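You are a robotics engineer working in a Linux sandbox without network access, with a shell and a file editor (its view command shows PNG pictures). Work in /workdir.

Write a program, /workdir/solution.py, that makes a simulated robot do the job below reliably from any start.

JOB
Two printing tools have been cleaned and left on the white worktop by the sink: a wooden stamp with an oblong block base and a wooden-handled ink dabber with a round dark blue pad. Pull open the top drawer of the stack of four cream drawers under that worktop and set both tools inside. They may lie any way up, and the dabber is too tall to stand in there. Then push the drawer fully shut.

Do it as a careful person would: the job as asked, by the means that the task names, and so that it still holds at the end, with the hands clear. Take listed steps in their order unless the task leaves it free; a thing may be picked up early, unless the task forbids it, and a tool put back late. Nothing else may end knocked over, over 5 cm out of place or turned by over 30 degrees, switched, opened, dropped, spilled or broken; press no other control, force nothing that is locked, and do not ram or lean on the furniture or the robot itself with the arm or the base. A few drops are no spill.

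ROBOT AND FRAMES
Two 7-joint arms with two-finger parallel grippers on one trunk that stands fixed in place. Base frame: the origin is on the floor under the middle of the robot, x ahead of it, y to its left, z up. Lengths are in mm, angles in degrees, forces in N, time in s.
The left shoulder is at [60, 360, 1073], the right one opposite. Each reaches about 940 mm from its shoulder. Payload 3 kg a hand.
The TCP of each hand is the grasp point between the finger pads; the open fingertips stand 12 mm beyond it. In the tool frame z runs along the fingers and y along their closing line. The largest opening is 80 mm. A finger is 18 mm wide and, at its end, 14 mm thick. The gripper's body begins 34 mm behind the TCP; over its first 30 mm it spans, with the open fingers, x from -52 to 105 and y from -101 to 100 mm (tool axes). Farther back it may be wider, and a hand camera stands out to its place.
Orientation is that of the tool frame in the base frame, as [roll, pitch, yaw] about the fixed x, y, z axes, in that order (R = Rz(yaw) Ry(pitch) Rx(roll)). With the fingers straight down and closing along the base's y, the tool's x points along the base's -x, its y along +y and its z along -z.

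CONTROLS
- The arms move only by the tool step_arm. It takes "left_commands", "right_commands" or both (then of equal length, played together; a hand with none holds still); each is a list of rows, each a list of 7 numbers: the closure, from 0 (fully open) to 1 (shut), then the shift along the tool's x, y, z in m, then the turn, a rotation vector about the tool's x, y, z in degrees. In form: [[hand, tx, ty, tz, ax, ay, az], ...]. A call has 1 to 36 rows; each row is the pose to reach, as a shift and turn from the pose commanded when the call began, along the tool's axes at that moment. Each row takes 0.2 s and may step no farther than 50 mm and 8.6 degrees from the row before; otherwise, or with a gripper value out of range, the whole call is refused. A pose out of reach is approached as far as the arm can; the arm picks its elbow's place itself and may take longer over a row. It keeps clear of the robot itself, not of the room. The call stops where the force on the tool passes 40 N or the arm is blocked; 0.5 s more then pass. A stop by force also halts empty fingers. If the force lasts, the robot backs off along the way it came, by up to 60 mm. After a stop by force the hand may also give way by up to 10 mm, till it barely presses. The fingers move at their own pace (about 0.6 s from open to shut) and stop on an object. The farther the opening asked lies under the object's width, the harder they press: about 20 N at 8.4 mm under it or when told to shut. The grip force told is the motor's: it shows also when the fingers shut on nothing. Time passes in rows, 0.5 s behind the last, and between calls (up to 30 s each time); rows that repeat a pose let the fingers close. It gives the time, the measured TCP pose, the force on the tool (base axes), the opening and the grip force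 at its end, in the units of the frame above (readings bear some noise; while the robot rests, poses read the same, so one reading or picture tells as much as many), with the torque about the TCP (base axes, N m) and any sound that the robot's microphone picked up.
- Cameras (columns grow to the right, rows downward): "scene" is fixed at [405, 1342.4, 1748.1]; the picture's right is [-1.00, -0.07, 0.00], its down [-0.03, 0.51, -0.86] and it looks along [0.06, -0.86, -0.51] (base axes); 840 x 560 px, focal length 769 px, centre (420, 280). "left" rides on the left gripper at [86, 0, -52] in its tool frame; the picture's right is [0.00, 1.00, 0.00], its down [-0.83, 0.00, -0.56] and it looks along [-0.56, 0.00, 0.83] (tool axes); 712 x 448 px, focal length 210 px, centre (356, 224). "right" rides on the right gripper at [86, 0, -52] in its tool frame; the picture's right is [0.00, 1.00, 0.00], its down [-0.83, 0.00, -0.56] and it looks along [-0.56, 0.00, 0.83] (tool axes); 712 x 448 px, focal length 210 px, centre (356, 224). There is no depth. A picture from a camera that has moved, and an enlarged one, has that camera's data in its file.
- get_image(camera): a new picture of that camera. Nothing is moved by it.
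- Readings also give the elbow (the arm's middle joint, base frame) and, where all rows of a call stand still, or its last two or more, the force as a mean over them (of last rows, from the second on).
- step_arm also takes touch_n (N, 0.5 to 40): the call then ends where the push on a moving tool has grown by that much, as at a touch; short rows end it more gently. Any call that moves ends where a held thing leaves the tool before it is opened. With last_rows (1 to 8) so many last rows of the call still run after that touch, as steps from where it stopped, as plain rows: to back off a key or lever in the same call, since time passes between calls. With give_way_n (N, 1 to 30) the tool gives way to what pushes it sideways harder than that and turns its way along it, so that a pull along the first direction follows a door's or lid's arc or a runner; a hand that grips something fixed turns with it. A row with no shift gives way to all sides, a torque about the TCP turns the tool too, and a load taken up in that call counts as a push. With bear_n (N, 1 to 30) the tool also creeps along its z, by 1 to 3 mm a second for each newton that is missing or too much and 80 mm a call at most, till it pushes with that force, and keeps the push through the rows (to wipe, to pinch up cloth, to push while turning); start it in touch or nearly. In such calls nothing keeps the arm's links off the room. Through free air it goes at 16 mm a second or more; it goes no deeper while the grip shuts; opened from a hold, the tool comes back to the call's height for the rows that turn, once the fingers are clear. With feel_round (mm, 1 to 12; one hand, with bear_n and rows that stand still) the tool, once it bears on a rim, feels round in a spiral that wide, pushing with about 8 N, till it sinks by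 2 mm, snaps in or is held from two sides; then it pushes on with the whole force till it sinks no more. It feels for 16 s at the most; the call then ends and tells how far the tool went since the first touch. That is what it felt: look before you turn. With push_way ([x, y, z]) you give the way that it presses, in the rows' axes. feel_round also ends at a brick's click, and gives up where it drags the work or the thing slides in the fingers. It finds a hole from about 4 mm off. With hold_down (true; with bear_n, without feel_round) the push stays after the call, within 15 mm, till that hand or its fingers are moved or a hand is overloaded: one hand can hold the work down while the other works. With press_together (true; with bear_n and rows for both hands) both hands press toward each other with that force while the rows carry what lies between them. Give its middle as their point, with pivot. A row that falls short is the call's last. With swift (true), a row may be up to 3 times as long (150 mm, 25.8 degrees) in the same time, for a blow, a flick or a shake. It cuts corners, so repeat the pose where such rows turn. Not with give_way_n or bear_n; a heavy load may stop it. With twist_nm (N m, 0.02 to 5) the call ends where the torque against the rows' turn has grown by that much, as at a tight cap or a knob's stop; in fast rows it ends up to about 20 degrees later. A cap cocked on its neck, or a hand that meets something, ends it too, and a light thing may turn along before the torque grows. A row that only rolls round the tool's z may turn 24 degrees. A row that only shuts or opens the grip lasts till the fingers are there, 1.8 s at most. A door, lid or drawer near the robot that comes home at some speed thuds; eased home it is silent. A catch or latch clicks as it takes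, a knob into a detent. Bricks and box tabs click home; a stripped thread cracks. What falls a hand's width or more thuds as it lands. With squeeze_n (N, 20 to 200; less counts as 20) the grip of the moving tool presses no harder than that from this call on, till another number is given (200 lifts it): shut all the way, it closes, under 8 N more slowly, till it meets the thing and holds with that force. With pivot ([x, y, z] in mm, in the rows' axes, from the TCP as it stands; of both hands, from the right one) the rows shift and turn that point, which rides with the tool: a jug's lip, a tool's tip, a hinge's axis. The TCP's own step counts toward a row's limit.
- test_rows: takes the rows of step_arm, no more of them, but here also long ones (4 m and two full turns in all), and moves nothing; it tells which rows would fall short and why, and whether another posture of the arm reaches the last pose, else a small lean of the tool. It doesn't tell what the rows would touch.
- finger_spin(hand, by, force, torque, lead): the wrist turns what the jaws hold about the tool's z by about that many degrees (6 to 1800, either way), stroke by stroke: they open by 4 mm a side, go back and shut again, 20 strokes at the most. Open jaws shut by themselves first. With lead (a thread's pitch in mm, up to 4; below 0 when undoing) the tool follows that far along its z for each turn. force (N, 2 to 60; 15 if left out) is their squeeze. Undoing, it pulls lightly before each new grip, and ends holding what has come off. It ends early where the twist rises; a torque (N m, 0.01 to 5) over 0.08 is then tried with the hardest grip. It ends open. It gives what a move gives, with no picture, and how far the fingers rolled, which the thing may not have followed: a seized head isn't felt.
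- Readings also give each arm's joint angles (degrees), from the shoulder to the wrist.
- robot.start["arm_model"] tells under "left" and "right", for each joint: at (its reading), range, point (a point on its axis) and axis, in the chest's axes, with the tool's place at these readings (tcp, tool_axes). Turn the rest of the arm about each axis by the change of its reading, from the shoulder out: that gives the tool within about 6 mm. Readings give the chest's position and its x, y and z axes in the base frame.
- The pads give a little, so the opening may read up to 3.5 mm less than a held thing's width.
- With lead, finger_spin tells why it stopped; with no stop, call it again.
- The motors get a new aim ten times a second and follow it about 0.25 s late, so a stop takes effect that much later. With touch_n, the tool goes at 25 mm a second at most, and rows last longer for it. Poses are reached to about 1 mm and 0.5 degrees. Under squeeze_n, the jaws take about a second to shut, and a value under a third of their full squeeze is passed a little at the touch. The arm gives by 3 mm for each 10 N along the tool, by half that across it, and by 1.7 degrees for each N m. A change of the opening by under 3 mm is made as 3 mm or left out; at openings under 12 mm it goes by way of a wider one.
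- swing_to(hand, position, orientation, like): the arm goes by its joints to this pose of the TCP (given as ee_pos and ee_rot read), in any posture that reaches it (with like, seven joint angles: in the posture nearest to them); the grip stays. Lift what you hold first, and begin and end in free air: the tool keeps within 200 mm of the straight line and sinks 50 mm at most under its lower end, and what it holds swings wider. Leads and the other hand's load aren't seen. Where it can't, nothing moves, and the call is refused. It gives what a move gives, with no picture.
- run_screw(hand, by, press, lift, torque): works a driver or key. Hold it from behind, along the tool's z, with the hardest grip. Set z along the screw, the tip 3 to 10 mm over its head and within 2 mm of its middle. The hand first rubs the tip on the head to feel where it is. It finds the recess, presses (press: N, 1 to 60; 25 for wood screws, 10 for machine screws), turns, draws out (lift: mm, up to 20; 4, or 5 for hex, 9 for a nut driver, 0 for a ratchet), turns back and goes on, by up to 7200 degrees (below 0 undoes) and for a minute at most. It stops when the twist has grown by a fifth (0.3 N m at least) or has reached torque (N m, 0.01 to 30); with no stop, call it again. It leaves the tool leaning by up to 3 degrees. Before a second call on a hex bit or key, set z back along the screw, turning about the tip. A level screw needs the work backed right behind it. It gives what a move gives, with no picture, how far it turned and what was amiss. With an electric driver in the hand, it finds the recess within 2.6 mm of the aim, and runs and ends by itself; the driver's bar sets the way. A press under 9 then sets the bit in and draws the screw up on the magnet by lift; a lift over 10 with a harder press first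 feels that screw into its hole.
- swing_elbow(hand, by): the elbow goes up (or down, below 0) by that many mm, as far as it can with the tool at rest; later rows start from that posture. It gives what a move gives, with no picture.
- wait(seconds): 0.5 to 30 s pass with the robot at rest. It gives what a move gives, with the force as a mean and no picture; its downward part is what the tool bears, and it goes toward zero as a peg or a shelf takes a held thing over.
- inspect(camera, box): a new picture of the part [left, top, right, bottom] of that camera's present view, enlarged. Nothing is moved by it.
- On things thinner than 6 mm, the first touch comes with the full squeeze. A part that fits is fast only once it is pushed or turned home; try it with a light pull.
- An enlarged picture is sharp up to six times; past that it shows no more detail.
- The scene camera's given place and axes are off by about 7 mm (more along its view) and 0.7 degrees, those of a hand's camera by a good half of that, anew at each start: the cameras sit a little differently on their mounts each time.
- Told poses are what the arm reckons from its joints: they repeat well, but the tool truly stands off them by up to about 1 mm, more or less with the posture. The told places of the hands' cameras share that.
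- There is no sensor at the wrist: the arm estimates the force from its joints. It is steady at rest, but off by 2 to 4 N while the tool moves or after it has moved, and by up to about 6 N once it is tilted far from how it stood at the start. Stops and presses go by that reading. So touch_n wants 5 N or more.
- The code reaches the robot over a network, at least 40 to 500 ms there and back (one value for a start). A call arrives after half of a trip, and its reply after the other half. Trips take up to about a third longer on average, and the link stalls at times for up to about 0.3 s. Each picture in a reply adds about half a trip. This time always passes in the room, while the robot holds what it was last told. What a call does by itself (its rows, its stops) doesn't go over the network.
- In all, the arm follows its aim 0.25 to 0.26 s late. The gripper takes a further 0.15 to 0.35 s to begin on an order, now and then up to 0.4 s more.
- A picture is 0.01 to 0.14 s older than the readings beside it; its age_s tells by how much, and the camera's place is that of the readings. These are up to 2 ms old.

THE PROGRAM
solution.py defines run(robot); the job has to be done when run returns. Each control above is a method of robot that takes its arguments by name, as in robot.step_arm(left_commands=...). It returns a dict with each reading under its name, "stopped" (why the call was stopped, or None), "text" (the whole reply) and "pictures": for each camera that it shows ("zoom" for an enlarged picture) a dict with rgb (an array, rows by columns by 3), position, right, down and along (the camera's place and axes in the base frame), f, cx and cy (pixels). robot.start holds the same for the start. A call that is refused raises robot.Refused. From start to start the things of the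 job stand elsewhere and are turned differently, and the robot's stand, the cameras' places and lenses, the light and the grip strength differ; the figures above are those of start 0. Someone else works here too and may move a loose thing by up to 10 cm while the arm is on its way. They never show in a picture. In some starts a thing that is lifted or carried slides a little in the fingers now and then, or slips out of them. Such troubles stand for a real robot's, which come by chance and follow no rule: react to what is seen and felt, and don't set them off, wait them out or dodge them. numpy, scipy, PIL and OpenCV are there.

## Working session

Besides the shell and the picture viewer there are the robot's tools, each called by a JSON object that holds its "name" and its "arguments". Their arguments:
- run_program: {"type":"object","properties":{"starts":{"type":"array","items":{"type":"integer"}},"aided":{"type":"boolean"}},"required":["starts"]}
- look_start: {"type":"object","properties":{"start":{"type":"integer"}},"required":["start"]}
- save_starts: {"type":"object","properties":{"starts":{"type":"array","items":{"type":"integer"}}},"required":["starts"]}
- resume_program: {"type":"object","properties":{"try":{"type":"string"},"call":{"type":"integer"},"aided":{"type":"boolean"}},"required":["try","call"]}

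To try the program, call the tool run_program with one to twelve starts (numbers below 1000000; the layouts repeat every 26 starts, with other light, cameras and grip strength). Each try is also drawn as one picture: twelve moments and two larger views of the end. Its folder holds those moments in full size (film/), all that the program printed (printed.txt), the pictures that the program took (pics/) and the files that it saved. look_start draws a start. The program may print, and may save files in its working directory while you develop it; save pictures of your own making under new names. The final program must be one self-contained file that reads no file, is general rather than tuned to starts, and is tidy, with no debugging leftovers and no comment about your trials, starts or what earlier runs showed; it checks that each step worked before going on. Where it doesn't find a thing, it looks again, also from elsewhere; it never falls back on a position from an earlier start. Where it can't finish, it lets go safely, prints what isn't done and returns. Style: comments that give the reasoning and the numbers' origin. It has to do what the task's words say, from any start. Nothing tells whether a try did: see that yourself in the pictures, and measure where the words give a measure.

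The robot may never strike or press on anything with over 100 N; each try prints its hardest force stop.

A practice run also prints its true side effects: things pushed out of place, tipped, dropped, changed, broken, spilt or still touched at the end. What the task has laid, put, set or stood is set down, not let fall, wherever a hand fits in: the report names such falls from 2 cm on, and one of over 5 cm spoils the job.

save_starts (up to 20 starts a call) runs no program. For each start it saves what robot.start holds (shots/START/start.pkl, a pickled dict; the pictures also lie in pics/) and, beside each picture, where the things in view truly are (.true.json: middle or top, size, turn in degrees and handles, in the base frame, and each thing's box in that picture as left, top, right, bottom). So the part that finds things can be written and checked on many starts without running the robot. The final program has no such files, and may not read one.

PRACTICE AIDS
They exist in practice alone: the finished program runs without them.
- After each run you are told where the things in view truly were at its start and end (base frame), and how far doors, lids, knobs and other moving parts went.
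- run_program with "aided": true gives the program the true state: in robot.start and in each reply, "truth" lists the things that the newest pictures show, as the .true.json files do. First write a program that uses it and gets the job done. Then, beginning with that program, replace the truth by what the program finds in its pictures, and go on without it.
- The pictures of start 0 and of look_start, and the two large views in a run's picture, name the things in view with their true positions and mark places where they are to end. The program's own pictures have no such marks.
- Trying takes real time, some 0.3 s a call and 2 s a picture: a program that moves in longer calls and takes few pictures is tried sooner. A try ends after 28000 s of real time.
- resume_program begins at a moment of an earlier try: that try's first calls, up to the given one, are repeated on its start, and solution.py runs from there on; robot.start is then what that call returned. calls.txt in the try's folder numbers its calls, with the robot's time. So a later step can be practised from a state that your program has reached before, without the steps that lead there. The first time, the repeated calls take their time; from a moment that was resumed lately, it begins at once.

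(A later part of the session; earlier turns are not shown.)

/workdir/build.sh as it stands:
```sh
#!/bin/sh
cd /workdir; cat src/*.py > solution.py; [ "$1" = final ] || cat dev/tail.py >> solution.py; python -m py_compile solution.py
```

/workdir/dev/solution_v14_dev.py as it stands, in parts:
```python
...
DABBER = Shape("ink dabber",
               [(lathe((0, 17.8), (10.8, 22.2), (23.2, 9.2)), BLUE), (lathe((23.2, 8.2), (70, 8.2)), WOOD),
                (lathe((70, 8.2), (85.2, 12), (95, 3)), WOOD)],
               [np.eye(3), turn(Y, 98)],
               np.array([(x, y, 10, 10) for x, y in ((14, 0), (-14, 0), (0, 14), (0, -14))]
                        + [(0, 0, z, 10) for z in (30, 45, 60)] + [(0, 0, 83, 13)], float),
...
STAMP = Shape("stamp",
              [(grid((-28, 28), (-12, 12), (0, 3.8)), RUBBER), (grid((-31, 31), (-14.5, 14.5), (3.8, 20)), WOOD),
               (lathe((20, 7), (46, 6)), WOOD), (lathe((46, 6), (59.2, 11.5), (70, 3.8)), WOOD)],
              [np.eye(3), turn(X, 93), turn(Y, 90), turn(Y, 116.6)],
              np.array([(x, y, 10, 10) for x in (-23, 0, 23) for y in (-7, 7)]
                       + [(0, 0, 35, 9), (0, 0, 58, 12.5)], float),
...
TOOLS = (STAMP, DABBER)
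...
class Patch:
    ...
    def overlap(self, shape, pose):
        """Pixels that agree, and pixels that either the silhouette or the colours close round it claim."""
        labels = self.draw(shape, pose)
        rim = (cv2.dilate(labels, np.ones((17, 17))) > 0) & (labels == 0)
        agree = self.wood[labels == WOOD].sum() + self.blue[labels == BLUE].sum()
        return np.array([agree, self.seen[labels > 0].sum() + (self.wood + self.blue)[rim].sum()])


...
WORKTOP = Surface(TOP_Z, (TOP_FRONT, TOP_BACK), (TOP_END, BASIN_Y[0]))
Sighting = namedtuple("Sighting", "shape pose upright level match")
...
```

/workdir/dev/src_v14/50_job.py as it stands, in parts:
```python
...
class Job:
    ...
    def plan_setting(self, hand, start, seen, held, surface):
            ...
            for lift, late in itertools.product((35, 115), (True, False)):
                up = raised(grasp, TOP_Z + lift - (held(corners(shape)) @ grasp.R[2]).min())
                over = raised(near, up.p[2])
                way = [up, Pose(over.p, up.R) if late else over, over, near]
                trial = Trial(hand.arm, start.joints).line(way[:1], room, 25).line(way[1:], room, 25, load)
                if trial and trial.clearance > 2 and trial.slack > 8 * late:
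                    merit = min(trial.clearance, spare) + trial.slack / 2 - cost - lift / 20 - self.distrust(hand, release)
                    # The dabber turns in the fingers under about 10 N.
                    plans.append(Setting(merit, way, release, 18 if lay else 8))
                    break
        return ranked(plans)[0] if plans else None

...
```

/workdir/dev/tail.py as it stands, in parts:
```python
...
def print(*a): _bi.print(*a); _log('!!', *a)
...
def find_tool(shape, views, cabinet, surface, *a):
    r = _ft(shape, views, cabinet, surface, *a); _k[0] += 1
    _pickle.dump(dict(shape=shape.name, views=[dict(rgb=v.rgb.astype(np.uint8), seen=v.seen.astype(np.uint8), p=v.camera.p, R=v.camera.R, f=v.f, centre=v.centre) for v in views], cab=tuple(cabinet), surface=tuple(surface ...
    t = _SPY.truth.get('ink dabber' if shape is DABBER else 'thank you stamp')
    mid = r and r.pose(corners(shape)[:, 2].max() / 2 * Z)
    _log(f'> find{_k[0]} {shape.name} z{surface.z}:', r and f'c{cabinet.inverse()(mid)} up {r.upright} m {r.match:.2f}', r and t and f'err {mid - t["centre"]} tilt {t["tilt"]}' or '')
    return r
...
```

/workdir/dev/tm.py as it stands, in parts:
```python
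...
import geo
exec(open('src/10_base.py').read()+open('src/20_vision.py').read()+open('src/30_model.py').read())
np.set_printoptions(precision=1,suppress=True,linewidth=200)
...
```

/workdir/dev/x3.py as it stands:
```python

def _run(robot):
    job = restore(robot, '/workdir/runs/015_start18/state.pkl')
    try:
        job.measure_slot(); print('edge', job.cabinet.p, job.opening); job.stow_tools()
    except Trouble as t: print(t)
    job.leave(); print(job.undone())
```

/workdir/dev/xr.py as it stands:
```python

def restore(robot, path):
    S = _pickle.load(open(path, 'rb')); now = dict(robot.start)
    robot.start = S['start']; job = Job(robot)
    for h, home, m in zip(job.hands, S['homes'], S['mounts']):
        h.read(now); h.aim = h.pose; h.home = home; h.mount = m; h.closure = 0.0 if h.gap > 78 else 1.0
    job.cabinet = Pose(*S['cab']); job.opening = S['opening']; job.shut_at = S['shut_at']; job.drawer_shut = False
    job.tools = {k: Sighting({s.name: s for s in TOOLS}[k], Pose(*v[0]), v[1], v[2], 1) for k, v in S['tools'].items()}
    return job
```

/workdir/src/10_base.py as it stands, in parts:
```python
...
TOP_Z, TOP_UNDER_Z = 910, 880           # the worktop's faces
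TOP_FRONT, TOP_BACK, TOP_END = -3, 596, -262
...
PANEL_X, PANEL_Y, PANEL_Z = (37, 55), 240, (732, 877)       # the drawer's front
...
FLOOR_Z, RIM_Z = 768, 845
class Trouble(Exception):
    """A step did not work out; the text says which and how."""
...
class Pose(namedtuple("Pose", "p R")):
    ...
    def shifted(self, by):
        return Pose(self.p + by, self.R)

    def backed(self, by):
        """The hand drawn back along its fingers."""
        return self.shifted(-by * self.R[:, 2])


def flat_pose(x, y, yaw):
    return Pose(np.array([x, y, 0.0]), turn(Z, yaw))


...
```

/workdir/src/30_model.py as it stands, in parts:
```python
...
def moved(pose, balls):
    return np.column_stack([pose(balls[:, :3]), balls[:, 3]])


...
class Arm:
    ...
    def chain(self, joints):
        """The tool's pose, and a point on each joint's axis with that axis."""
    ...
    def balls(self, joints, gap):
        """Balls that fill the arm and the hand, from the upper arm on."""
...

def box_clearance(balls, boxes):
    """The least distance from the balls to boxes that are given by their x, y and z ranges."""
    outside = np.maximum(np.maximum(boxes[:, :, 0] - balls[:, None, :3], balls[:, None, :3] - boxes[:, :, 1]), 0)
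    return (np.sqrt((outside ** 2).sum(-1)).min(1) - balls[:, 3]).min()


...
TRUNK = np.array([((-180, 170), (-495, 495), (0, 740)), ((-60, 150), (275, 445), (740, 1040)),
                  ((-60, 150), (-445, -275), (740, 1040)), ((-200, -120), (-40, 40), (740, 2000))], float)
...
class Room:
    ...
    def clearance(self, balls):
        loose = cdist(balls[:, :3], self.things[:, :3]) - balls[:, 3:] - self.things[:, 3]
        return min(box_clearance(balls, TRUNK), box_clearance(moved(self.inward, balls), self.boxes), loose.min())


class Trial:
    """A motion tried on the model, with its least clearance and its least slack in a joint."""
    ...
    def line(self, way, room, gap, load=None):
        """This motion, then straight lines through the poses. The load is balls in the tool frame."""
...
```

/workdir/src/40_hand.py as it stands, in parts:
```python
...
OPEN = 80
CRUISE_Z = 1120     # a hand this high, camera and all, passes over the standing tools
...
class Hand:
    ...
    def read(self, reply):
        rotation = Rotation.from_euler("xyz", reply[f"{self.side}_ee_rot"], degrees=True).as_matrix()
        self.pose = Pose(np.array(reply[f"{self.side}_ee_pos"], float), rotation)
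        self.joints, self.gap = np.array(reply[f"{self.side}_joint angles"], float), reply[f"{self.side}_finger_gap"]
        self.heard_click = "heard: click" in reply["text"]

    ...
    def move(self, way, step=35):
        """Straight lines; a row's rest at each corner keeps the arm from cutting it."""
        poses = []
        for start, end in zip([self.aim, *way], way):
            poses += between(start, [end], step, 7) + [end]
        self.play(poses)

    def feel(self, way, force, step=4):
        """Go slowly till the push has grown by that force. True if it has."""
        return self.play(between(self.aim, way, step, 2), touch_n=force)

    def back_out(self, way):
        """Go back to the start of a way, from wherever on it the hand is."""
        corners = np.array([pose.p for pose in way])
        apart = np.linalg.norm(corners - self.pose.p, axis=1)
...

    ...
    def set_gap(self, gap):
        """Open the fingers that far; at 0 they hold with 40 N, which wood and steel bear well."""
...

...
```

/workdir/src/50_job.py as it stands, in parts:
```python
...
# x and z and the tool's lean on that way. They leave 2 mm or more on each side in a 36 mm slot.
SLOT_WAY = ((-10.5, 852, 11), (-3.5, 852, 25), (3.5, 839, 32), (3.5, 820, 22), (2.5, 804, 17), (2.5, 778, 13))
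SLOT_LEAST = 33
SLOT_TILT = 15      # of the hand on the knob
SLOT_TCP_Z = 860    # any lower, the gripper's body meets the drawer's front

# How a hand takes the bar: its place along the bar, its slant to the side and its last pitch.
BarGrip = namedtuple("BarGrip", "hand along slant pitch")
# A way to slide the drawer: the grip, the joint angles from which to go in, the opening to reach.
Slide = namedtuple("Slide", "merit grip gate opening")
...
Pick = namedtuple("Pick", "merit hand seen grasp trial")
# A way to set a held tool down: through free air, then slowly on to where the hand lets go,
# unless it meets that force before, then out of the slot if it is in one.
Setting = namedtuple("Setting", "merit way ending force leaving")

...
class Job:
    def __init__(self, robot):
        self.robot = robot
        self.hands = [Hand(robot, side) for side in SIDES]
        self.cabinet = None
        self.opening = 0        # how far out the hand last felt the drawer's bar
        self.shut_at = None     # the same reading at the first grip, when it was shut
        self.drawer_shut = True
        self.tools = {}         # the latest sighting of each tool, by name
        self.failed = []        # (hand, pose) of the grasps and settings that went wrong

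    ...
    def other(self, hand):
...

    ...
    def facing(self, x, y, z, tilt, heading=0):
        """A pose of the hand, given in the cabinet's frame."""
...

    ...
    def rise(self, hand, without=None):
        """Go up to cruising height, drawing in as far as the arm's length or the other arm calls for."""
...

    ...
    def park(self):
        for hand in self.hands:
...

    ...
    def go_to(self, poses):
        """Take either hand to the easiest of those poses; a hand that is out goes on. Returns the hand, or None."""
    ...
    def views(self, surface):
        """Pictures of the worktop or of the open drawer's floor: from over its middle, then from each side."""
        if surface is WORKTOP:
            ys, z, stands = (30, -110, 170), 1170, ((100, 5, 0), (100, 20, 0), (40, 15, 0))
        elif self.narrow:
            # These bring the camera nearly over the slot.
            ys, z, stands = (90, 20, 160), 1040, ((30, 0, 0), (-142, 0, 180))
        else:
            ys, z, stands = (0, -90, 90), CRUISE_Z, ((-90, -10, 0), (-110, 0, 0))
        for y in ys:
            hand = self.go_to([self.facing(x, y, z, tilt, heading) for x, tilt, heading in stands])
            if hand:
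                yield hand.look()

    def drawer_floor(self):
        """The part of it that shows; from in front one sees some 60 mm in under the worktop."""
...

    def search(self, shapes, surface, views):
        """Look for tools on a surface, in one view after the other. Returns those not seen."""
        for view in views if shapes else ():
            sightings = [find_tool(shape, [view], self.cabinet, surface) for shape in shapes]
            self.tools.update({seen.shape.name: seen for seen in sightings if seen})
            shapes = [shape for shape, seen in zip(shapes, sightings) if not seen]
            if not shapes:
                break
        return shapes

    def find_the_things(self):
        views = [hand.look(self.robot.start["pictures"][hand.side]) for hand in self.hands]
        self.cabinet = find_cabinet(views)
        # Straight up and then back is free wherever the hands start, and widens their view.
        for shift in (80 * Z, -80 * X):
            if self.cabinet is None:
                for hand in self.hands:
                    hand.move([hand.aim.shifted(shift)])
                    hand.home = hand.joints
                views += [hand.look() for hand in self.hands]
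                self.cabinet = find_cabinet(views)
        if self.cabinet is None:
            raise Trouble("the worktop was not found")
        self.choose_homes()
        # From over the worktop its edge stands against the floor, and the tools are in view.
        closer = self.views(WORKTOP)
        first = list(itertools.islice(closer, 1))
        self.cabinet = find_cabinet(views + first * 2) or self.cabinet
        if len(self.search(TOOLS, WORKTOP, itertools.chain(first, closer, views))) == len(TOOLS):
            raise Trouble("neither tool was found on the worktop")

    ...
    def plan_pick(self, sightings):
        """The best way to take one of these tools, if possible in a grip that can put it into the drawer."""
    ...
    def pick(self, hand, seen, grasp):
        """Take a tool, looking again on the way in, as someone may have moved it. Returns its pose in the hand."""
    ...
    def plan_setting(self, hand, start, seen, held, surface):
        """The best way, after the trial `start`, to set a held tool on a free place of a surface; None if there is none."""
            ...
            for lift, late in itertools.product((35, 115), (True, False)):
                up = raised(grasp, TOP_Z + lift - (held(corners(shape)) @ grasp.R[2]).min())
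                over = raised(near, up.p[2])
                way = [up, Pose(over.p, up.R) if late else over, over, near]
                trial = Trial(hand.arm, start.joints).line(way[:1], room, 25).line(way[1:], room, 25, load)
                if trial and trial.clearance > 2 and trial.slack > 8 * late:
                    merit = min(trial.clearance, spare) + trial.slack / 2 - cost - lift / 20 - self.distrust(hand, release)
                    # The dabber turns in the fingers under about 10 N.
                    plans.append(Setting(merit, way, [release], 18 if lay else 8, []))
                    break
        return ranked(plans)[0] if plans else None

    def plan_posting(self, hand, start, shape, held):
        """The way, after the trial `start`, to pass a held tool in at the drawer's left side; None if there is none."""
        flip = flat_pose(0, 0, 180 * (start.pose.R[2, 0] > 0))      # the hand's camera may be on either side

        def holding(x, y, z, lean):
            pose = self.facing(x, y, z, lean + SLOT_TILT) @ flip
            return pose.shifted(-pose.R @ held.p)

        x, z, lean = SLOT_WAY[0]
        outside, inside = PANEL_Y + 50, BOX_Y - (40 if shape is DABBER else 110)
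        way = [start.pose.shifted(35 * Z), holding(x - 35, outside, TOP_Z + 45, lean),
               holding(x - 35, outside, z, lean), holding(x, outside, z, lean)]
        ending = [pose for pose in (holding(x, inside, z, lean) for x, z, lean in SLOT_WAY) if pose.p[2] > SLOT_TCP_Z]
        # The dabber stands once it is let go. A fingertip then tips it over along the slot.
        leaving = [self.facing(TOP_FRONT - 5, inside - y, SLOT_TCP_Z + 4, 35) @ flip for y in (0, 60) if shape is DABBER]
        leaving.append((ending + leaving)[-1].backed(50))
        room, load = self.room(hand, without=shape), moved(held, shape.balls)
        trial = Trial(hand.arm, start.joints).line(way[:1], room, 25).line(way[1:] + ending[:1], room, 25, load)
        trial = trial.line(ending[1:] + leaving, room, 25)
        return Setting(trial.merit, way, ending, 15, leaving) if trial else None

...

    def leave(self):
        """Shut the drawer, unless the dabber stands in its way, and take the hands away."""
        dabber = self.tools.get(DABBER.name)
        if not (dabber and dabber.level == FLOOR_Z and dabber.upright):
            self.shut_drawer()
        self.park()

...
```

View /tmp/v.png

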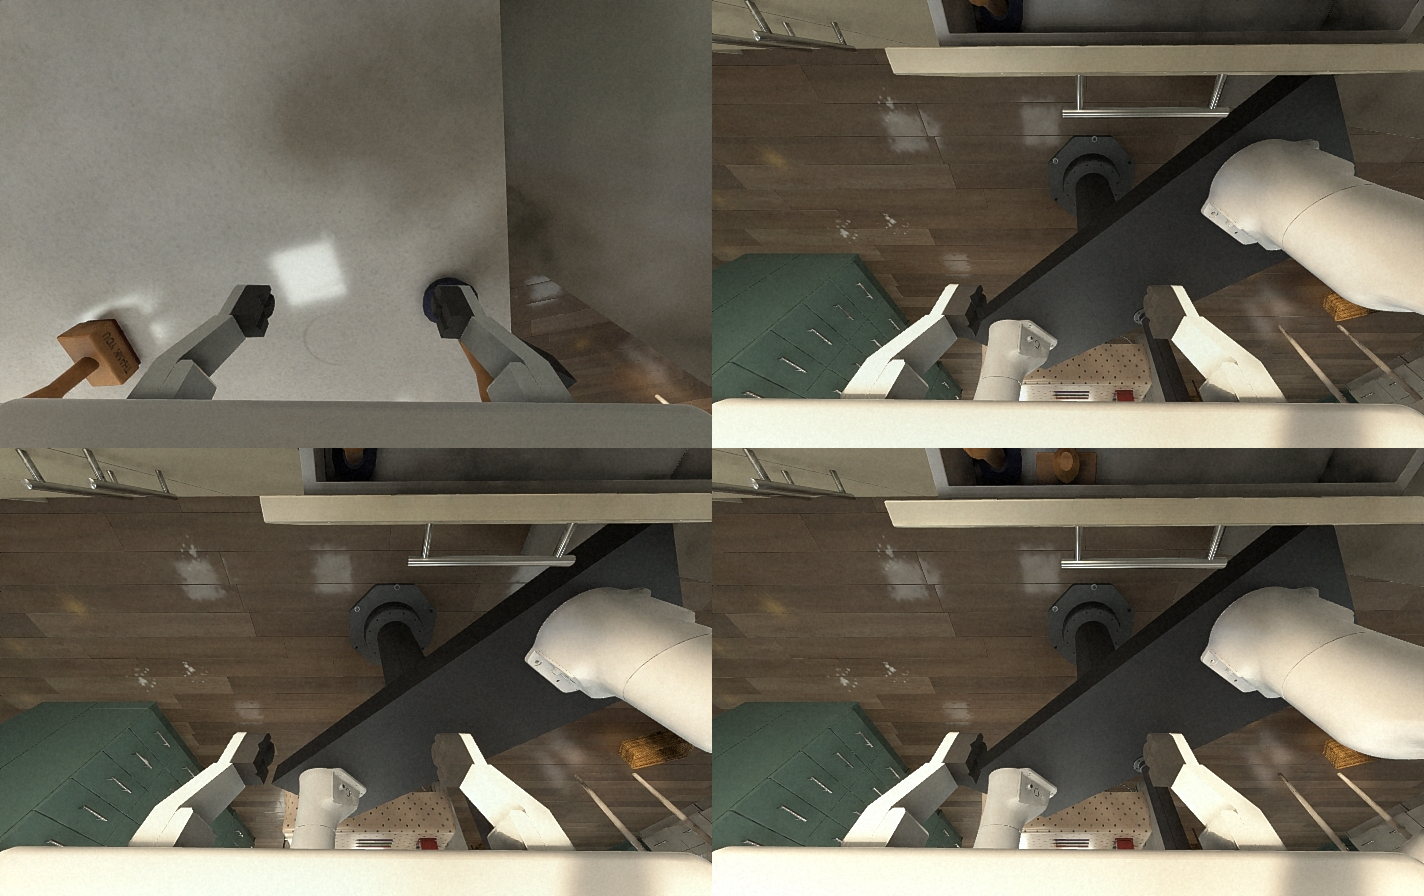

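```bash
cd /workdir && cp -r src dev/src_v19 && python - <<'E'
import re
p='src/50_job.py'; s=open(p).read()
def rep(a,b):
    global s
    assert s.count(a)==1, (s.count(a), a)
    s=s.replace(a,b)
rep("(2.5, 804, 17), (2.5, 778, 13))", "(2.5, 804, 17), (-2, 777, 9))")
rep("""SLOT_TCP_Z = 860    # any lower, the gripper's body meets the drawer's front
""","""SLOT_TCP_Z = 860    # any lower, the gripper's body meets the drawer's front
SLOT_GAP = 34       # the fingers' opening round a knob
# Where each goes down. The dabber is then tipped over to the right, away from the stamp's place.
SLOT_Y = {DABBER.name: 125, STAMP.name: 156}
""")
rep("""# A way to set a held tool down: through free air, then slowly on to where the hand lets go,
# unless it meets that force before, then out of the slot if it is in one.
Setting = namedtuple("Setting", "merit way ending force leaving")""",
"""# A way to set a held tool down: through free air, then slowly on to where the hand lets go,
# unless it meets that force before.
Setting = namedtuple("Setting", "merit way ending force")""")
rep("""        self.failed = []        # (hand""","""        self.posted = set()     # names of the tools that went in through a slot, out of sight
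        self.failed = []        # (hand""")
rep("""            ys, z, stands = (30, -110, 170), 1170, ((100, 5, 0), (100, 20, 0), (40, 15, 0))
        elif self.narrow:
            # These bring the camera nearly over the slot.
            ys, z, stands = (90, 20, 160), 1040, ((30, 0, 0), (-142, 0, 180))
        else:
            ys, z, stands = (0, -90, 90), CRUISE_Z, ((-90, -10, 0), (-110, 0, 0))
        for y in ys:
            hand = self.go_to([self.facing(x, y, z, tilt, heading) for x, tilt, heading in stands])
""","""            ys, z, stands = (30, -110, 170), 1170, ((100, 5), (100, 20), (40, 15))
        else:
            ys, z, stands = (0, -90, 90), CRUISE_Z, ((-90, -10), (-110, 0))
        for y in ys:
            hand = self.go_to([self.facing(x, y, z, tilt) for x, tilt in stands])
""")
a=s.index("    def search(self, shapes"); b=s.index("    def find_the_things")
s=s[:a]+'''    def missing(self):
        return [shape for shape in TOOLS if shape.name not in {*self.tools, *self.posted}]

    def search(self, surface, views):
        """Look for the missing tools on a surface, in one view after the other."""
        for view in views if self.missing() else ():
            sightings = [find_tool(shape, [view], self.cabinet, surface) for shape in self.missing()]
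            self.tools.update({seen.shape.name: seen for seen in sightings if seen})
            # Where one tool is hidden the other may pass for it, but it fits its own shape better.
            both = sorted(self.tools.values(), key=lambda seen: seen.match)
            if len(both) == 2 and ball_clearance(*(moved(seen.pose, seen.shape.balls) for seen in both)) < -10:
                del self.tools[both[0].shape.name]
            if not self.missing():
                break

'''+s[b:]
rep("""        if len(self.search(TOOLS, WORKTOP, itertools.chain(first, closer, views))) == len(TOOLS):
""","""        self.search(WORKTOP, itertools.chain(first, closer, views))
        if not self.tools:
""")
rep("18 if lay else 8, []))","18 if lay else 8))")
a=s.index("    def plan_posting"); b=s.index("    def leave(")
s=s[:a]+'''    def slot_pose(self, like, x, y, z, tilt):
        """A pose at the slot with the hand's camera on the same side as in another pose."""
        return self.facing(x, y, z, tilt) @ flat_pose(0, 0, 180 * (like.R[2, 0] > 0))

    def way_of_tipping(self, like):
        """A round for the hand: by the standing dabber's knob, along the slot, out, back and in again.

        The dabber overbalances at 30 degrees, when its knob has gone 45 mm."""
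        start, end = (self.slot_pose(like, TOP_FRONT - 6, SLOT_Y[DABBER.name] - y, SLOT_TCP_Z + 1, 30) for y in (0, 70))
        return [start, end, end.backed(30), start.backed(30), start]

    def plan_posting(self, hand, start, shape, held):
        """The way, after the trial `start`, to pass a held tool in at the drawer's left side; None if there is none."""
        def holding(x, y, z, lean):
            pose = self.slot_pose(start.pose, x, y, z, lean + SLOT_TILT)
            return pose.shifted(-pose.R @ held.p)

        (x, z, lean), outside = SLOT_WAY[0], PANEL_Y + 50
        way = [start.pose.shifted(35 * Z), holding(x - 35, outside, TOP_Z + 45, lean),
               holding(x - 35, outside, z, lean), holding(x, outside, z, lean)]
        ending = [holding(x, SLOT_Y[shape.name], z, lean) for x, z, lean in SLOT_WAY]
        ending = [pose for pose in ending if pose.p[2] > SLOT_TCP_Z - 1]
        after = ending[1:] + self.way_of_tipping(start.pose) * (shape is DABBER)
        room, load = self.room(hand, without=shape), moved(held, shape.balls)
        trial = Trial(hand.arm, start.joints).line(way[:1], room, 25).line(way[1:] + ending[:1], room, 25, load)
        trial = trial.line(after + [after[-1].backed(50)], room, 25)
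        return Setting(trial.merit, way, ending, 15) if trial else None

    def let_go_in_slot(self, hand, seen, held):
        """Let go, tip the dabber over with a fingertip, and draw the hand out."""
        standing = seen.shape is DABBER
        self.tools[seen.shape.name] = Sighting(seen.shape, hand.pose @ held, True, FLOOR_Z, 1)
        hand.set_gap(SLOT_GAP)
        try:
            for _ in range(3):
                if standing:
                    way = self.way_of_tipping(hand.aim)
                    hand.move(way[:-1], step=8)
                    # Little shows through the slot, so a pinch tells whether the knob is still there.
                    hand.set_gap(OPEN - 10)
                    hand.feel(way[-1:], 8)
                    hand.set_gap(0)
                    standing = hand.holds
                    hand.set_gap(SLOT_GAP)
        finally:
            hand.move([hand.aim.backed(50)], step=10)
        if standing:
            raise Trouble("the ink dabber stays standing in the drawer")
        self.posted.add(seen.shape.name)

    def put(self, hand, seen, held):
        """Set a held tool into the drawer, or first nearer if the grip that reached it doesn't suit. Returns the surface."""
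        for surface in (self.drawer_floor(), WORKTOP):
            plan = self.plan_setting(hand, hand.trial(), seen, held, surface)
            if plan:
                break
        else:
            raise Trouble(f"there is no way to set the {seen.shape.name} down")
        taken, in_slot = hand.aim, self.narrow and surface is not WORKTOP
        try:
            hand.move(plan.way[:1], step=12)
            hand.move(plan.way[1:], step=20)
            if not hand.holds:
                raise Trouble(f"the {seen.shape.name} slipped out of the fingers")
            hand.feel(plan.ending, plan.force)
            if in_slot and np.linalg.norm(hand.pose.p - plan.ending[-1].p) > 8:
                raise Trouble(f"the {seen.shape.name} does not pass the slot")
        except Trouble:
            if hand.holds:
                # Never let it fall: put it back where it was taken.
                self.failed.append((hand, plan.ending[-1]))
                hand.back_out([taken.shifted(18 * Z), *plan.way, *plan.ending])
                hand.feel([taken], 8)
            raise
        if in_slot:
            self.let_go_in_slot(hand, seen, held)
        return surface

    def stow(self, hand, seen, grasp):
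        """Take a tool, set it down and let go. Returns the surface on which to look for it first."""
        try:
            return self.put(hand, seen, self.pick(hand, seen, grasp))
        except Trouble as trouble:
            print(f"Looking again: {trouble}.")
            self.failed.append((hand, grasp))
            return WORKTOP
        finally:
            if hand.closure == 1:
                hand.set_gap(50)
            self.rise(hand, seen.shape)
            hand.set_gap(OPEN)

    def stowed(self, shape):
        seen = self.tools.get(shape.name)
        return shape.name in self.posted or bool(seen and seen.level == FLOOR_Z and not (shape is DABBER and seen.upright))

    def stow_tools(self):
        """Each round moves one tool and then looks where it is; spare rounds are for tools that moved or slipped."""
        for _ in range(10):
            waiting = [seen for seen in self.tools.values() if not self.stowed(seen.shape)]
            if not waiting:
                break
            self.park()
            plan = self.plan_pick(waiting)
            if plan is None:
                raise Trouble(f"the {' and the '.join(seen.shape.name for seen in waiting)} cannot be reached")
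            first = self.stow(plan.hand, plan.seen, plan.grasp)
            del self.tools[plan.seen.shape.name]
            surfaces = [WORKTOP] if self.narrow else [WORKTOP, self.drawer_floor()]
            for surface in sorted(surfaces, key=lambda surface: surface != first):
                self.search(surface, self.views(surface))

'''+s[b:]
# a posted tool is out of sight; no sighting is kept for it
rep("""        self.tools[seen.shape.name] = Sighting(seen.shape, hand.pose @ held, True, FLOOR_Z, 1)
""","")
rep("def let_go_in_slot(self, hand, seen, held):","def let_go_in_slot(self, hand, shape):")
rep("standing = seen.shape is DABBER","standing = shape is DABBER")
rep("self.posted.add(seen.shape.name)","self.posted.add(shape.name)")
rep("self.let_go_in_slot(hand, seen, held)","self.let_go_in_slot(hand, seen.shape)")
open(p,'w').write(s)

p='src/30_model.py'; s=open(p).read()
rep("""def box_clearance(balls, boxes):""",'''def ball_clearance(balls, others):
    """The least distance between two sets of balls; below 0 where they overlap."""
    return (cdist(balls[:, :3], others[:, :3]) - balls[:, 3:] - others[:, 3]).min()


def box_clearance(balls, boxes):''')
rep("""        loose = cdist(balls[:, :3], self.things[:, :3]) - balls[:, 3:] - self.things[:, 3]
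        return min(box_clearance(balls, TRUNK), box_clearance(moved(self.inward, balls), self.boxes), loose.min())""",
"""        return min(box_clearance(balls, TRUNK), box_clearance(moved(self.inward, balls), self.boxes),
                   ball_clearance(balls, self.things))""")
open(p,'w').write(s)
E
cat /tmp/t.py; cat dev/tp2.py
```

```text
import sys; sys.argv=['x']
exec(open('dev/tp2.py').read())
_v=Trial.visit
def visit(s,q,room,gap,margin=0):
    _v(s,q,room,gap,margin)
    if DBG and not s:
        b=s.arm.balls(s.joints,gap); c=np.array([room.clearance(x[None]) for x in b]); print('  fail',q is None,s.joints,hp(j,s.pose),'clear',round(s.clearance,1),c.argmin(),len(b),s.pose.inverse()(b[c.argmin(),:3]),'slack',round(s.slack))
Trial.visit=visit; DBG=False
for s in (18,):
  j=setup(s); j.choose_homes(); j.opening=95.
  for se in j.tools.values():
    for hand in j.hands[1:]:
      room=j.room(hand,without=se.shape)
      for cost,g in list(j.grasps(hand,se))[:4]:
        DBG=True
        print(s,se.shape.name,hand.side,hp(j,g))
        t=hand.trial().line(j.way_to_grasp(g),room,OPEN)
        pl=t and j.plan_setting(hand,t,se,g.inverse()@se.pose,j.drawer_floor())
        print('  ->',bool(t),pl and round(pl.merit,1))
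import os,sys,time,glob; sys.path.insert(0,'dev')
import geo
exec(''.join(open(f).read() for f in sorted(glob.glob('src/*.py'))))
np.set_printoptions(precision=0,suppress=True,linewidth=200)
class Fake: pass
def hp(s, P): 
    c = s.cabinet.inverse() @ P
    return f'{c.p} h{bearing(np.cross(c.R[:,1],Z)):.0f} t{np.degrees(np.arctan2(-c.R[2,0],-c.R[2,2])):.0f}'
def fmove(self,way,step=0):
    for p in between(self.aim,way,25,10):
        q=self.arm.solve(p,self.joints); assert q is not None; self.joints=q
    if way: self.aim=self.pose=way[-1]
Hand.move=fmove
def fswing(self,q): self.joints=q;self.aim=self.pose=self.arm.chain(q)[0]
Hand.swing=fswing
Hand.reaches=lambda s,w: True
def setup(s):
    d,T=geo.load(s);o,u,vv=geo.cab(T);r=Fake();r.start=d;j=Job(r);j.cabinet=flat_pose(o[0],o[1],bearing(u))
    for sh,n in ((DABBER,'ink dabber'),(STAMP,'thank you stamp')):
        j.tools[sh.name]=Sighting(sh,flat_pose(*T[n]['centre'][:2],T[n]['yaw']).shifted(910*Z),True,910,1)
    return j
def fwd(j,p): return f'{p.grip.hand.side} {p.grip[1:]} {p.gate} {p.opening} m{p.merit-p.opening/4:.0f}'
if __name__=='__main__':
  for s in map(int,sys.argv[1:]):
    j=setup(s);t=time.time()
    j.choose_homes();print(s,'homes',*[h.aim.p[:2] for h in j.hands],end=' ')
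    p=j.plan_slides(OPENINGS);print(len(p),p and fwd(j,p[0]),f'{time.time()-t:.1f}s')
    if not p: continue
    j.opening=p[0].opening-1.
    left=dict(j.tools) if not os.environ.get('NOT') else {}
    while left:
        t=time.time();pk=j.plan_pick(list(left.values()))
        if not pk: print('    NO GRASP');break
        hand,se,g=pk.hand,pk.seen,pk.grasp;hand.move(j.way_to_grasp(g));held=g.inverse()@se.pose
        pl=j.plan_setting(hand,hand.trial(),se,held,j.drawer_floor())
        print('    ',se.shape.name,hand.side,round(pk.merit),hp(j,g),'->',pl and (round(pl.merit),round(pl.way[0].p[2]-g.p[2]),hp(j,pl.ending[-1])),f'{time.time()-t:.1f}s',flush=True)
        del left[se.shape.name]
        if pl: j.tools[se.shape.name]=Sighting(se.shape,pl.ending[-1]@held,True,768,1);hand.move(pl.way)
        j.send_home(hand)
    t=time.time();p=j.plan_slides([0]);print('     shut',len(p),p and fwd(j,p[0]),f'{time.time()-t:.1f}s',flush=True)
```

```bash
cd /workdir && OMP_NUM_THREADS=1 python /tmp/t.py 2>&1 | cut -c1-220
```

```text
18 ink dabber right [ 244. -139.  996.] h-0 t15
  fail False [ -6.  13.  42. 128. -49.  49. 115.] [-62. 290. 936.] h0 t26 clear 15 187 200 [ -4. -22.   7.] slack 4
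  -> True None
18 ink dabber right [ 244. -139.  996.] h180 t-15
  -> True 6.5
18 ink dabber right [ 244. -139.  996.] h-15 t15
  fail False [ -8.  13.  44. 128. -49.  49. 116.] [-63. 290. 936.] h0 t26 clear 15 187 200 [ -4. -21.   7.] slack 3
  -> True None
18 ink dabber right [ 244. -139.  996.] h165 t-15
  -> True 6.5
18 stamp right [198. 124. 971.] h80 t15
  fail True [ 16.  -4.   7. 152. -49.  32. 111.] [-23. 156. 911.] h-0 t26 clear 5.2 171 200 [-4. 21.  7.] slack 0
  -> True None
18 stamp right [198. 124. 971.] h-100 t-15
  fail False [-28. -15.  19. 132.  20.  54. 115.] [ 181.   87. 1103.] h-90 t-15 clear 15 0 200 [-286. -427. -243.] slack 4
  -> False <__main__.Trial object at 0x7fef7ed249f0>
18 stamp right [198. 124. 971.] h-100 t15
  fail True [-28. -11.  27. 118.  -6.  78. 106.] [ 152.   90. 1140.] h-61 t12 clear 15 0 200 [-122. -510.  -60.] slack 0
  -> False <__main__.Trial object at 0x7fef7ed24e50>
18 stamp right [198. 124. 971.] h80 t-15
  -> True 11.1
```

```bash
cd /workdir && ./build.sh && cat dev/xr.py dev/x3.py >> solution.py && python -m py_compile solution.py && echo ok
```

```text
ok
```

{"name": "resume_program", "arguments": {"try": "015_start18", "call": 20, "aided": true}}

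```text
start 18: the program ran to its end; ended at 256 s after 73 calls; force stops 0; side effects: none; picture: runs/020_start18/film.png
truly, at the start (base frame, mm): top sink unit drawer middle [538.0, -506.0, 788.0], slid to 0.0 (shut 0.0, open 455.0); thank you stamp middle [599.0, -391.0, 945.0], turned -55.0 degrees; ink dabber middle [445.0, -610.0, 957.0], turned -104.0 degrees
truly, at the end (base frame, mm): top sink unit drawer middle [538.0, -506.0, 788.0], slid to 0.0 (shut 0.0, open 455.0); thank you stamp middle [603.0, -339.0, 783.0], turned 47.0 degrees
truly, parts that move: top sink unit drawer slides from 0 (shut) to 455 (open) mm: 0 at the start, 0 to 95.5 on the way, 0 at the end; second sink unit drawer slides from 0 (shut) to 455 (open) mm: 0 at the start, 0 to 0 on the way, 0 at the end; third sink unit drawer slides from 0 (shut) to 455 (open) mm: 0 at the start, 0 to 0 on the way, 0 at the end
edge [ 374.2 -336.2    0. ] 95.72708368508614
Looking again: the ink dabber is no longer as it was seen.
[]
```

```bash
cd /workdir && sed -n '28,200p' runs/020_start18/log.txt | cut -c1-230
```

```text
  #18 102.9 swing_to r c[  13.6  -76.  1280.1] F[-1.0, 0.2, -1.3] gap 79.8 q[-1, -48, -3, 129, -2, 99, -4] 
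> plan_setting 0.0s (6, '[ 167.1 -205.7 1031. ] head 150 tilt -15', '[-26.9 290.  936.4] head -180 tilt -26', '[-15.5 125.  861.9] head -180 tilt -24')
> plan_pick 4.1s (66, 'right', 'ink dabber', '[ 167.2 -205.7  996. ] head 150 tilt -15')
  #19 111.5 step_arm r c[ 145.  -193.8 1092.5] F[0.0, 1.4, -1.1] gap 79.8 q[15, -58, -40, 153, -48, 75, -102] 
  #20 get_image right
> find4 ink dabber z910: c[ 169.1 -210.3  957.5] up True m 0.79 err [-0.1 -1.4  0.5] tilt 0
  #21 114.3 step_arm r c[ 168.3 -211.6  995.6] F[-0.8, 1.5, -0.8] gap 79.8 q[16, -49, -55, 159, -61, 59, -99] 
  #22 get_image right
> find5 ink dabber z910: c[ 168.2 -209.   957.5] up True m 0.84 err [0.1 0.1 0.5] tilt 0
  #23 116.1 step_arm r c[ 167.4 -210.2  995.5] F[0.2, 1.6, -0.6] gap 79.8 q[16, -49, -55, 159, -61, 59, -99] 
  #24 118.2 step_arm r c[ 167.5 -210.4  995.6] F[0.9, 1.3, -0.5] gap 25.2 q[16, -49, -55, 159, -61, 59, -99]  INHAND [-9.  -0.3 36.5] tilt 1
> plan_setting 0.1s (6, '[ 167.6 -210.1 1031. ] head 150 tilt -15', '[-26.9 289.8 936. ] head -180 tilt -26', '[-15.4 124.8 861.5] head -180 tilt -24')
  #25 119.7 step_arm r c[ 167.  -211.4 1030.9] F[0.5, 0.3, -1.2] gap 25.2 q[15, -53, -50, 156, -57, 65, -101]  INHAND [-9.5 -0.5 36.7] tilt 1
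  #26 127.6 step_arm r c[-59.5 289.7 935.8] F[-0.5, 1.1, -2.5] gap 25.2 q[54, 10, -20, 128, -34, 41, -73]  INHAND [-9.9 -0.8 37.2] tilt 11
  #27 128.9 step_arm r c[-24.5 289.5 935.8] F[-1.0, 1.2, -1.6] gap 25.2 q[55, 12, -24, 128, -32, 39, -78]  INHAND [-9.6 -1.  37.4] tilt 11
  #28 136.8 step_arm r c[-25.2 148.4 935.3] F[0.0, 1.7, -0.5] gap 25.2 q[51, -9, -27, 152, -50, 38, -68] {'touch_n': 15} INHAND [-9.9 -0.8 36.7] tilt 11
  #29 144.7 step_arm r c[-13.8 124.6 861. ] F[-0.3, 1.4, -1.8] gap 25.2 q[43, 2, -25, 154, -60, 23, -60] {'touch_n': 15} INHAND [-8.6 -0.5 36.7] tilt 9
  #30 146.4 step_arm r c[-13.8 124.5 861. ] F[-0.2, 1.0, -0.7] gap 34.2 q[43, 2, -25, 154, -60, 23, -60]  INHAND [-5.9 -1.9 47.7] tilt 0
  #31 152.5 step_arm r c[-22.7 125.2 886.7] F[-1.5, 0.4, -0.8] gap 34.2 q[49, -3, -26, 155, -64, 32, -54] 
  #32 154.2 step_arm r c[-22.8 125.1 886.7] F[-1.4, 0.4, -0.8] gap 70.3 q[49, -3, -26, 155, -64, 32, -54] 
  #33 156.5 step_arm r c[ -7.1 124.9 860.6] F[-1.5, 0.5, -1.9] gap 70.3 q[47, 3, -28, 153, -69, 27, -51] {'touch_n': 8}
  #34 158.6 step_arm r c[ -7.5 124.9 860.7] F[-0.9, 0.5, -2.6] gap 0.0 q[47, 3, -27, 153, -69, 27, -51] 
  #35 160.5 step_arm r c[ -7.5 125.  860.7] F[-0.9, 0.6, -2.6] gap 33.9 q[47, 3, -27, 153, -69, 27, -51] 
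  #36 162.4 step_arm r c[-32.9 125.1 903.5] F[-0.9, 2.1, -0.9] gap 33.9 q[49, -7, -24, 156, -61, 36, -57] 
  #37 test_rows right every row is in reach
  #38 165.7 step_arm r c[ -32.7  124.6 1119.7] F[-0.6, 1.1, -1.9] gap 33.9 q[53, -34, -19, 145, -44, 69, -80] 
  #39 167.8 step_arm r c[ -32.7  124.6 1119.6] F[-0.7, 1.1, -1.8] gap 80.1 q[53, -33, -19, 145, -44, 69, -80] 
  #40 169.7 swing_to r c[  34.7   12.7 1200.1] F[-0.2, 1.1, -2.3] gap 80.1 q[26, -41, -12, 137, -23, 84, -42] 
  #41 171.6 swing_to r c[  13.3  -75.9 1279.9] F[-0.7, 2.5, -0.6] gap 80.1 q[-1, -48, -3, 129, -2, 99, -4] 
> plan_setting 0.0s None
> plan_setting 0.0s (11, '[ 198.2  124.  1006.3] head 83 tilt -15', '[-22.1 290.  911.9] head -180 tilt -26', '[-15.3 156.  862.3] head -180 tilt -32')
> plan_pick 2.3s (42, 'right', 'stamp', '[198.7 124.4 971. ] head 83 tilt -15')
  #42 177.3 step_arm r c[ 201.8  150.1 1066.4] F[-0.4, 2.0, -1.4] gap 80.1 q[6, 10, -4, 104, -8, 78, -33] 
  #43 get_image right
> find6 stamp z910: c[196.6 121.3 945. ] up True m 0.90 err [-0.1  1.3  0. ] tilt 0
  #44 180.3 step_arm r c[195.9 120.7 969.9] F[1.5, 1.5, 0.2] gap 80.1 q[4, 11, -5, 117, -9, 63, -33] 
  #45 get_image right
> find7 stamp z910: c[198.  121.5 945. ] up True m 0.90 err [1.1 0.5 0. ] tilt 0
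  #46 181.9 step_arm r c[197.7 120.5 969.8] F[1.6, 2.2, -0.2] gap 80.1 q[4, 12, -5, 116, -9, 63, -33] 
  #47 183.8 step_arm r c[197.7 120.5 970. ] F[1.5, 2.2, -0.1] gap 23.2 q[4, 11, -5, 116, -9, 63, -33]  INHAND [-6.4  0.  24.2] tilt 0
> plan_setting 0.0s (12, '[ 197.7  120.1 1005. ] head 82 tilt -15', '[-20.7 289.8 911.1] head -180 tilt -26', '[-13.9 155.8 861.7] head -180 tilt -32')
  #48 185.3 step_arm r c[ 197.1  119.3 1004. ] F[0.0, 1.2, -2.1] gap 23.2 q[4, 9, -5, 115, -8, 68, -34]  INHAND [-6.9  0.2 24. ] tilt 0
  #49 191.4 step_arm r c[-21.6 288.7 910.7] F[-0.1, 1.3, -1.5] gap 23.2 q[20, 14, 10, 127, -44, 40, -69]  INHAND [-6.5 -0.5 24.3] tilt 10
  #50 199.2 step_arm r c[-23.5 154.7 910.2] F[-1.0, 1.1, -1.2] gap 23.2 q[16, -3, 8, 151, -55, 33, -63] {'touch_n': 15} INHAND [-6.5  0.6 24.1] tilt 14
  #51 204.1 step_arm r c[-14.8 154.9 861.8] F[0.1, 0.9, -0.9] gap 23.2 q[14, 5, 8, 148, -69, 32, -48] {'touch_n': 15} INHAND [-7.   0.1 23.7] tilt 17
  #52 205.8 step_arm r c[-14.8 154.9 861.8] F[0.2, 0.9, -0.5] gap 34.2 q[14, 5, 8, 148, -69, 32, -48] 
  #53 207.9 step_arm r c[-41.2 155.2 903.2] F[-0.4, 1.2, -0.6] gap 34.2 q[16, -2, 11, 151, -58, 35, -56] 
  #54 test_rows right every row is in reach
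  #55 211.2 step_arm r c[ -41.   154.9 1119.7] F[-0.2, 1.6, 0.2] gap 34.2 q[23, -27, 8, 143, -31, 60, -88] 
  #56 212.9 step_arm r c[ -40.9  155.  1119.6] F[-0.2, 1.7, 0.2] gap 80.1 q[23, -27, 8, 143, -31, 60, -88] 
  #57 215.0 swing_to r c[  28.4   38.9 1205.5] F[-1.4, 0.0, -1.6] gap 80.1 q[11, -38, 2, 136, -17, 79, -46] 
  #58 216.8 swing_to r c[  14.   -76.9 1279.5] F[-0.7, 1.4, -0.6] gap 80.1 q[-1, -48, -3, 129, -2, 98, -4] 
> plan_slides 0.7s (5, 16, 'left', (0, 0, 30), array([  47.3,   -1.5,   14.5,  127.2, -108.2,   14.8,   27.7]), 0)
  #59 219.7 step_arm l c[-552.2  489.  1279.9] F[0.0, -0.2, 0.1] gap 33.6 q[24, -52, -17, 128, -13, 101, 10] 
  #60 221.7 swing_to l c[-251.7  473.5 1300.2] F[-1.1, 3.2, -1.8] gap 33.6 q[34, -26, 0, 127, -60, 57, 18] 
  #61 223.7 swing_to l c[-140.9   65.4 1094.5] F[-0.5, -0.3, 2.2] gap 33.6 q[44, -1, 17, 127, -108, 14, 27] 
  #62 227.4 step_arm l c[-143.8   -0.6  832.3] F[-0.8, 0.6, 0.3] gap 33.6 q[54, 32, 19, 121, -137, 43, 59] 
  #63 230.9 step_arm l c[-95.9  -1.4 805.9] F[-0.4, 1.2, 1.2] gap 33.6 q[53, 40, 18, 111, -139, 41, 57] {'touch_n': 10}
  #64 232.6 step_arm l c[-96.3  -1.2 804.9] F[-2.7, 2.9, 1.0] gap 11.8 q[53, 41, 18, 111, -139, 41, 57] 
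  #65 235.7 step_arm l c[-57.4  -1.2 804.7] F[-4.6, 0.9, 2.2] gap 11.8 q[54, 45, 17, 105, -145, 47, 61] {'touch_n': 25}
  #66 240.3 step_arm l c[ -1.9  -1.1 804.9] F[-2.0, 0.7, 1.5] gap 11.8 q[56, 53, 15, 96, -152, 54, 64] {'touch_n': 15} heard: click stopped in row 20 (left hand): the force on the tool changed by as much as was asked; the commande
  #67 242.0 step_arm l c[ -2.1  -1.3 805.7] F[-0.4, -0.1, 1.5] gap 33.6 q[56, 53, 15, 96, -152, 55, 64] 
  #68 247.1 step_arm l c[-143.    66.  1093.5] F[1.1, 0.6, 0.8] gap 33.6 q[46, -1, 15, 127, -109, 15, 29] 
  #69 test_rows left every row is in reach
  #70 248.6 step_arm l c[-143.1   65.7 1119. ] F[-1.0, -0.9, 1.5] gap 33.6 q[46, -4, 15, 127, -102, 13, 22] 
  #71 251.3 swing_to l c[-255.8  465.6 1305.8] F[-2.0, 3.4, -0.5] gap 33.6 q[35, -28, 0, 128, -58, 57, 16] 
  #72 253.2 swing_to l c[-551.6  488.  1280.4] F[2.4, -0.1, 1.4] gap 33.6 q[26, -52, -18, 128, -14, 102, 12] 
  #73 256.0 step_arm l c[-552.2  489.2 1279.8] F[2.5, -0.6, 0.8] gap 80.1 q[26, -52, -18, 128, -14, 102, 12] 
!! []
```

```bash
cd /workdir && ./build.sh && echo ok
```

```text
ok
```

{"name": "run_program", "arguments": {"starts": [1006,1032,1003,1008]}}

```text
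start 1006: the program ran to its end; ended at 283 s after 112 calls; force stops 0; side effects: none; picture: runs/021_start1006/film.png
truly, at the start (base frame, mm): top sink unit drawer middle [538.0, -506.0, 788.0], slid to 0.0 (shut 0.0, open 455.0); thank you stamp middle [599.0, -391.0, 945.0], turned -55.0 degrees; ink dabber middle [445.0, -610.0, 957.0], turned -104.0 degrees
truly, at the end (base frame, mm): top sink unit drawer middle [538.0, -506.0, 788.0], slid to 0.1 (shut 0.0, open 455.0); thank you stamp middle [595.0, -346.0, 783.0], turned -135.0 degrees; ink dabber middle [474.0, -377.0, 786.0], turned -24.0 degrees
truly, parts that move: top sink unit drawer slides from 0 (shut) to 455 (open) mm: 0 at the start, 0 to 95.7 on the way, 0.1 at the end; second sink unit drawer slides from 0 (shut) to 455 (open) mm: 0 at the start, 0 to 0 on the way, 0 at the end; third sink unit drawer slides from 0 (shut) to 455 (open) mm: 0 at the start, 0 to 0 on the way, 0 at the end
Looking again: the ink dabber is 55 mm from where it was seen.
Done: both tools are in the drawer and it is shut.

start 1032: the program ran to its end; ended at 231 s after 83 calls; force stops 0; side effects: none; picture: runs/021_start1032/film.png
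truly, at the start (base frame, mm): top sink unit drawer middle [538.0, -506.0, 788.0], slid to 0.0 (shut 0.0, open 455.0); thank you stamp middle [599.0, -391.0, 945.0], turned -55.0 degrees; ink dabber middle [445.0, -610.0, 957.0], turned -104.0 degrees; washing-up liquid middle [615.0, -799.0, 1022.0], turned -135.0 degrees
truly, at the end (base frame, mm): top sink unit drawer middle [538.0, -506.0, 788.0], slid to 0.0 (shut 0.0, open 455.0); thank you stamp middle [597.0, -349.0, 783.0], turned 42.0 degrees
truly, parts that move: top sink unit drawer slides from 0 (shut) to 455 (open) mm: 0 at the start, 0 to 95.6 on the way, 0 at the end; second sink unit drawer slides from 0 (shut) to 455 (open) mm: 0 at the start, 0 to 0 on the way, 0 at the end; third sink unit drawer slides from 0 (shut) to 455 (open) mm: 0 at the start, 0 to 0 on the way, 0 at the end
Done: both tools are in the drawer and it is shut.

start 1003: the program ran to its end; ended at 90 s after 35 calls; force stops 0; side effects: none; picture: runs/021_start1003/film.png
truly, at the start (base frame, mm): top sink unit drawer middle [503.0, -541.0, 788.0], slid to 0.0 (shut 0.0, open 455.0); thank you stamp middle [578.0, -437.0, 945.0], turned -77.0 degrees; ink dabber middle [596.0, -605.0, 957.0], turned -48.0 degrees; washing-up liquid middle [580.0, -835.0, 1022.0], turned -135.0 degrees
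truly, at the end (base frame, mm): top sink unit drawer middle [503.0, -541.0, 788.0], slid to 0.0 (shut 0.0, open 455.0); thank you stamp middle [578.0, -437.0, 945.0], turned -77.0 degrees; ink dabber middle [596.0, -605.0, 957.0], turned -48.0 degrees
truly, parts that move: top sink unit drawer slides from 0 (shut) to 455 (open) mm: 0 at the start, 0 to 80.4 on the way, 0 at the end; second sink unit drawer slides from 0 (shut) to 455 (open) mm: 0 at the start, 0 to 0 on the way, 0 at the end; third sink unit drawer slides from 0 (shut) to 455 (open) mm: 0 at the start, 0 to 0 on the way, 0 at the end
Giving up: the drawer meets the robot's platform after 80 mm, and the tools do not fit through the 22 mm that this leaves open.
Not done: the stamp does not lie in the drawer; the ink dabber does not lie in the drawer.

start 1008: the program ran to its end; ended at 93 s after 35 calls; force stops 0; side effects: none; picture: runs/021_start1008/film.png
truly, at the start (base frame, mm): top sink unit drawer middle [503.0, -541.0, 788.0], slid to 0.0 (shut 0.0, open 455.0); thank you stamp middle [605.0, -334.0, 945.0], turned 150.0 degrees; ink dabber middle [487.0, -363.0, 957.0], turned -177.0 degrees; plastic cup middle [660.0, -589.0, 952.0], turned 45.0 degrees
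truly, at the end (base frame, mm): top sink unit drawer middle [503.0, -541.0, 788.0], slid to 0.2 (shut 0.0, open 455.0); thank you stamp middle [605.0, -334.0, 945.0], turned 150.0 degrees; ink dabber middle [487.0, -363.0, 957.0], turned -177.0 degrees
truly, parts that move: top sink unit drawer slides from 0 (shut) to 455 (open) mm: 0 at the start, 0 to 80.3 on the way, 0.2 at the end; second sink unit drawer slides from 0 (shut) to 455 (open) mm: 0 at the start, 0 to 0 on the way, 0 at the end; third sink unit drawer slides from 0 (shut) to 455 (open) mm: 0 at the start, 0 to 0 on the way, 0 at the end
Giving up: the drawer meets the robot's platform after 80 mm, and the tools do not fit through the 22 mm that this leaves open.
Not done: the stamp does not lie in the drawer; the ink dabber does not lie in the drawer.
```

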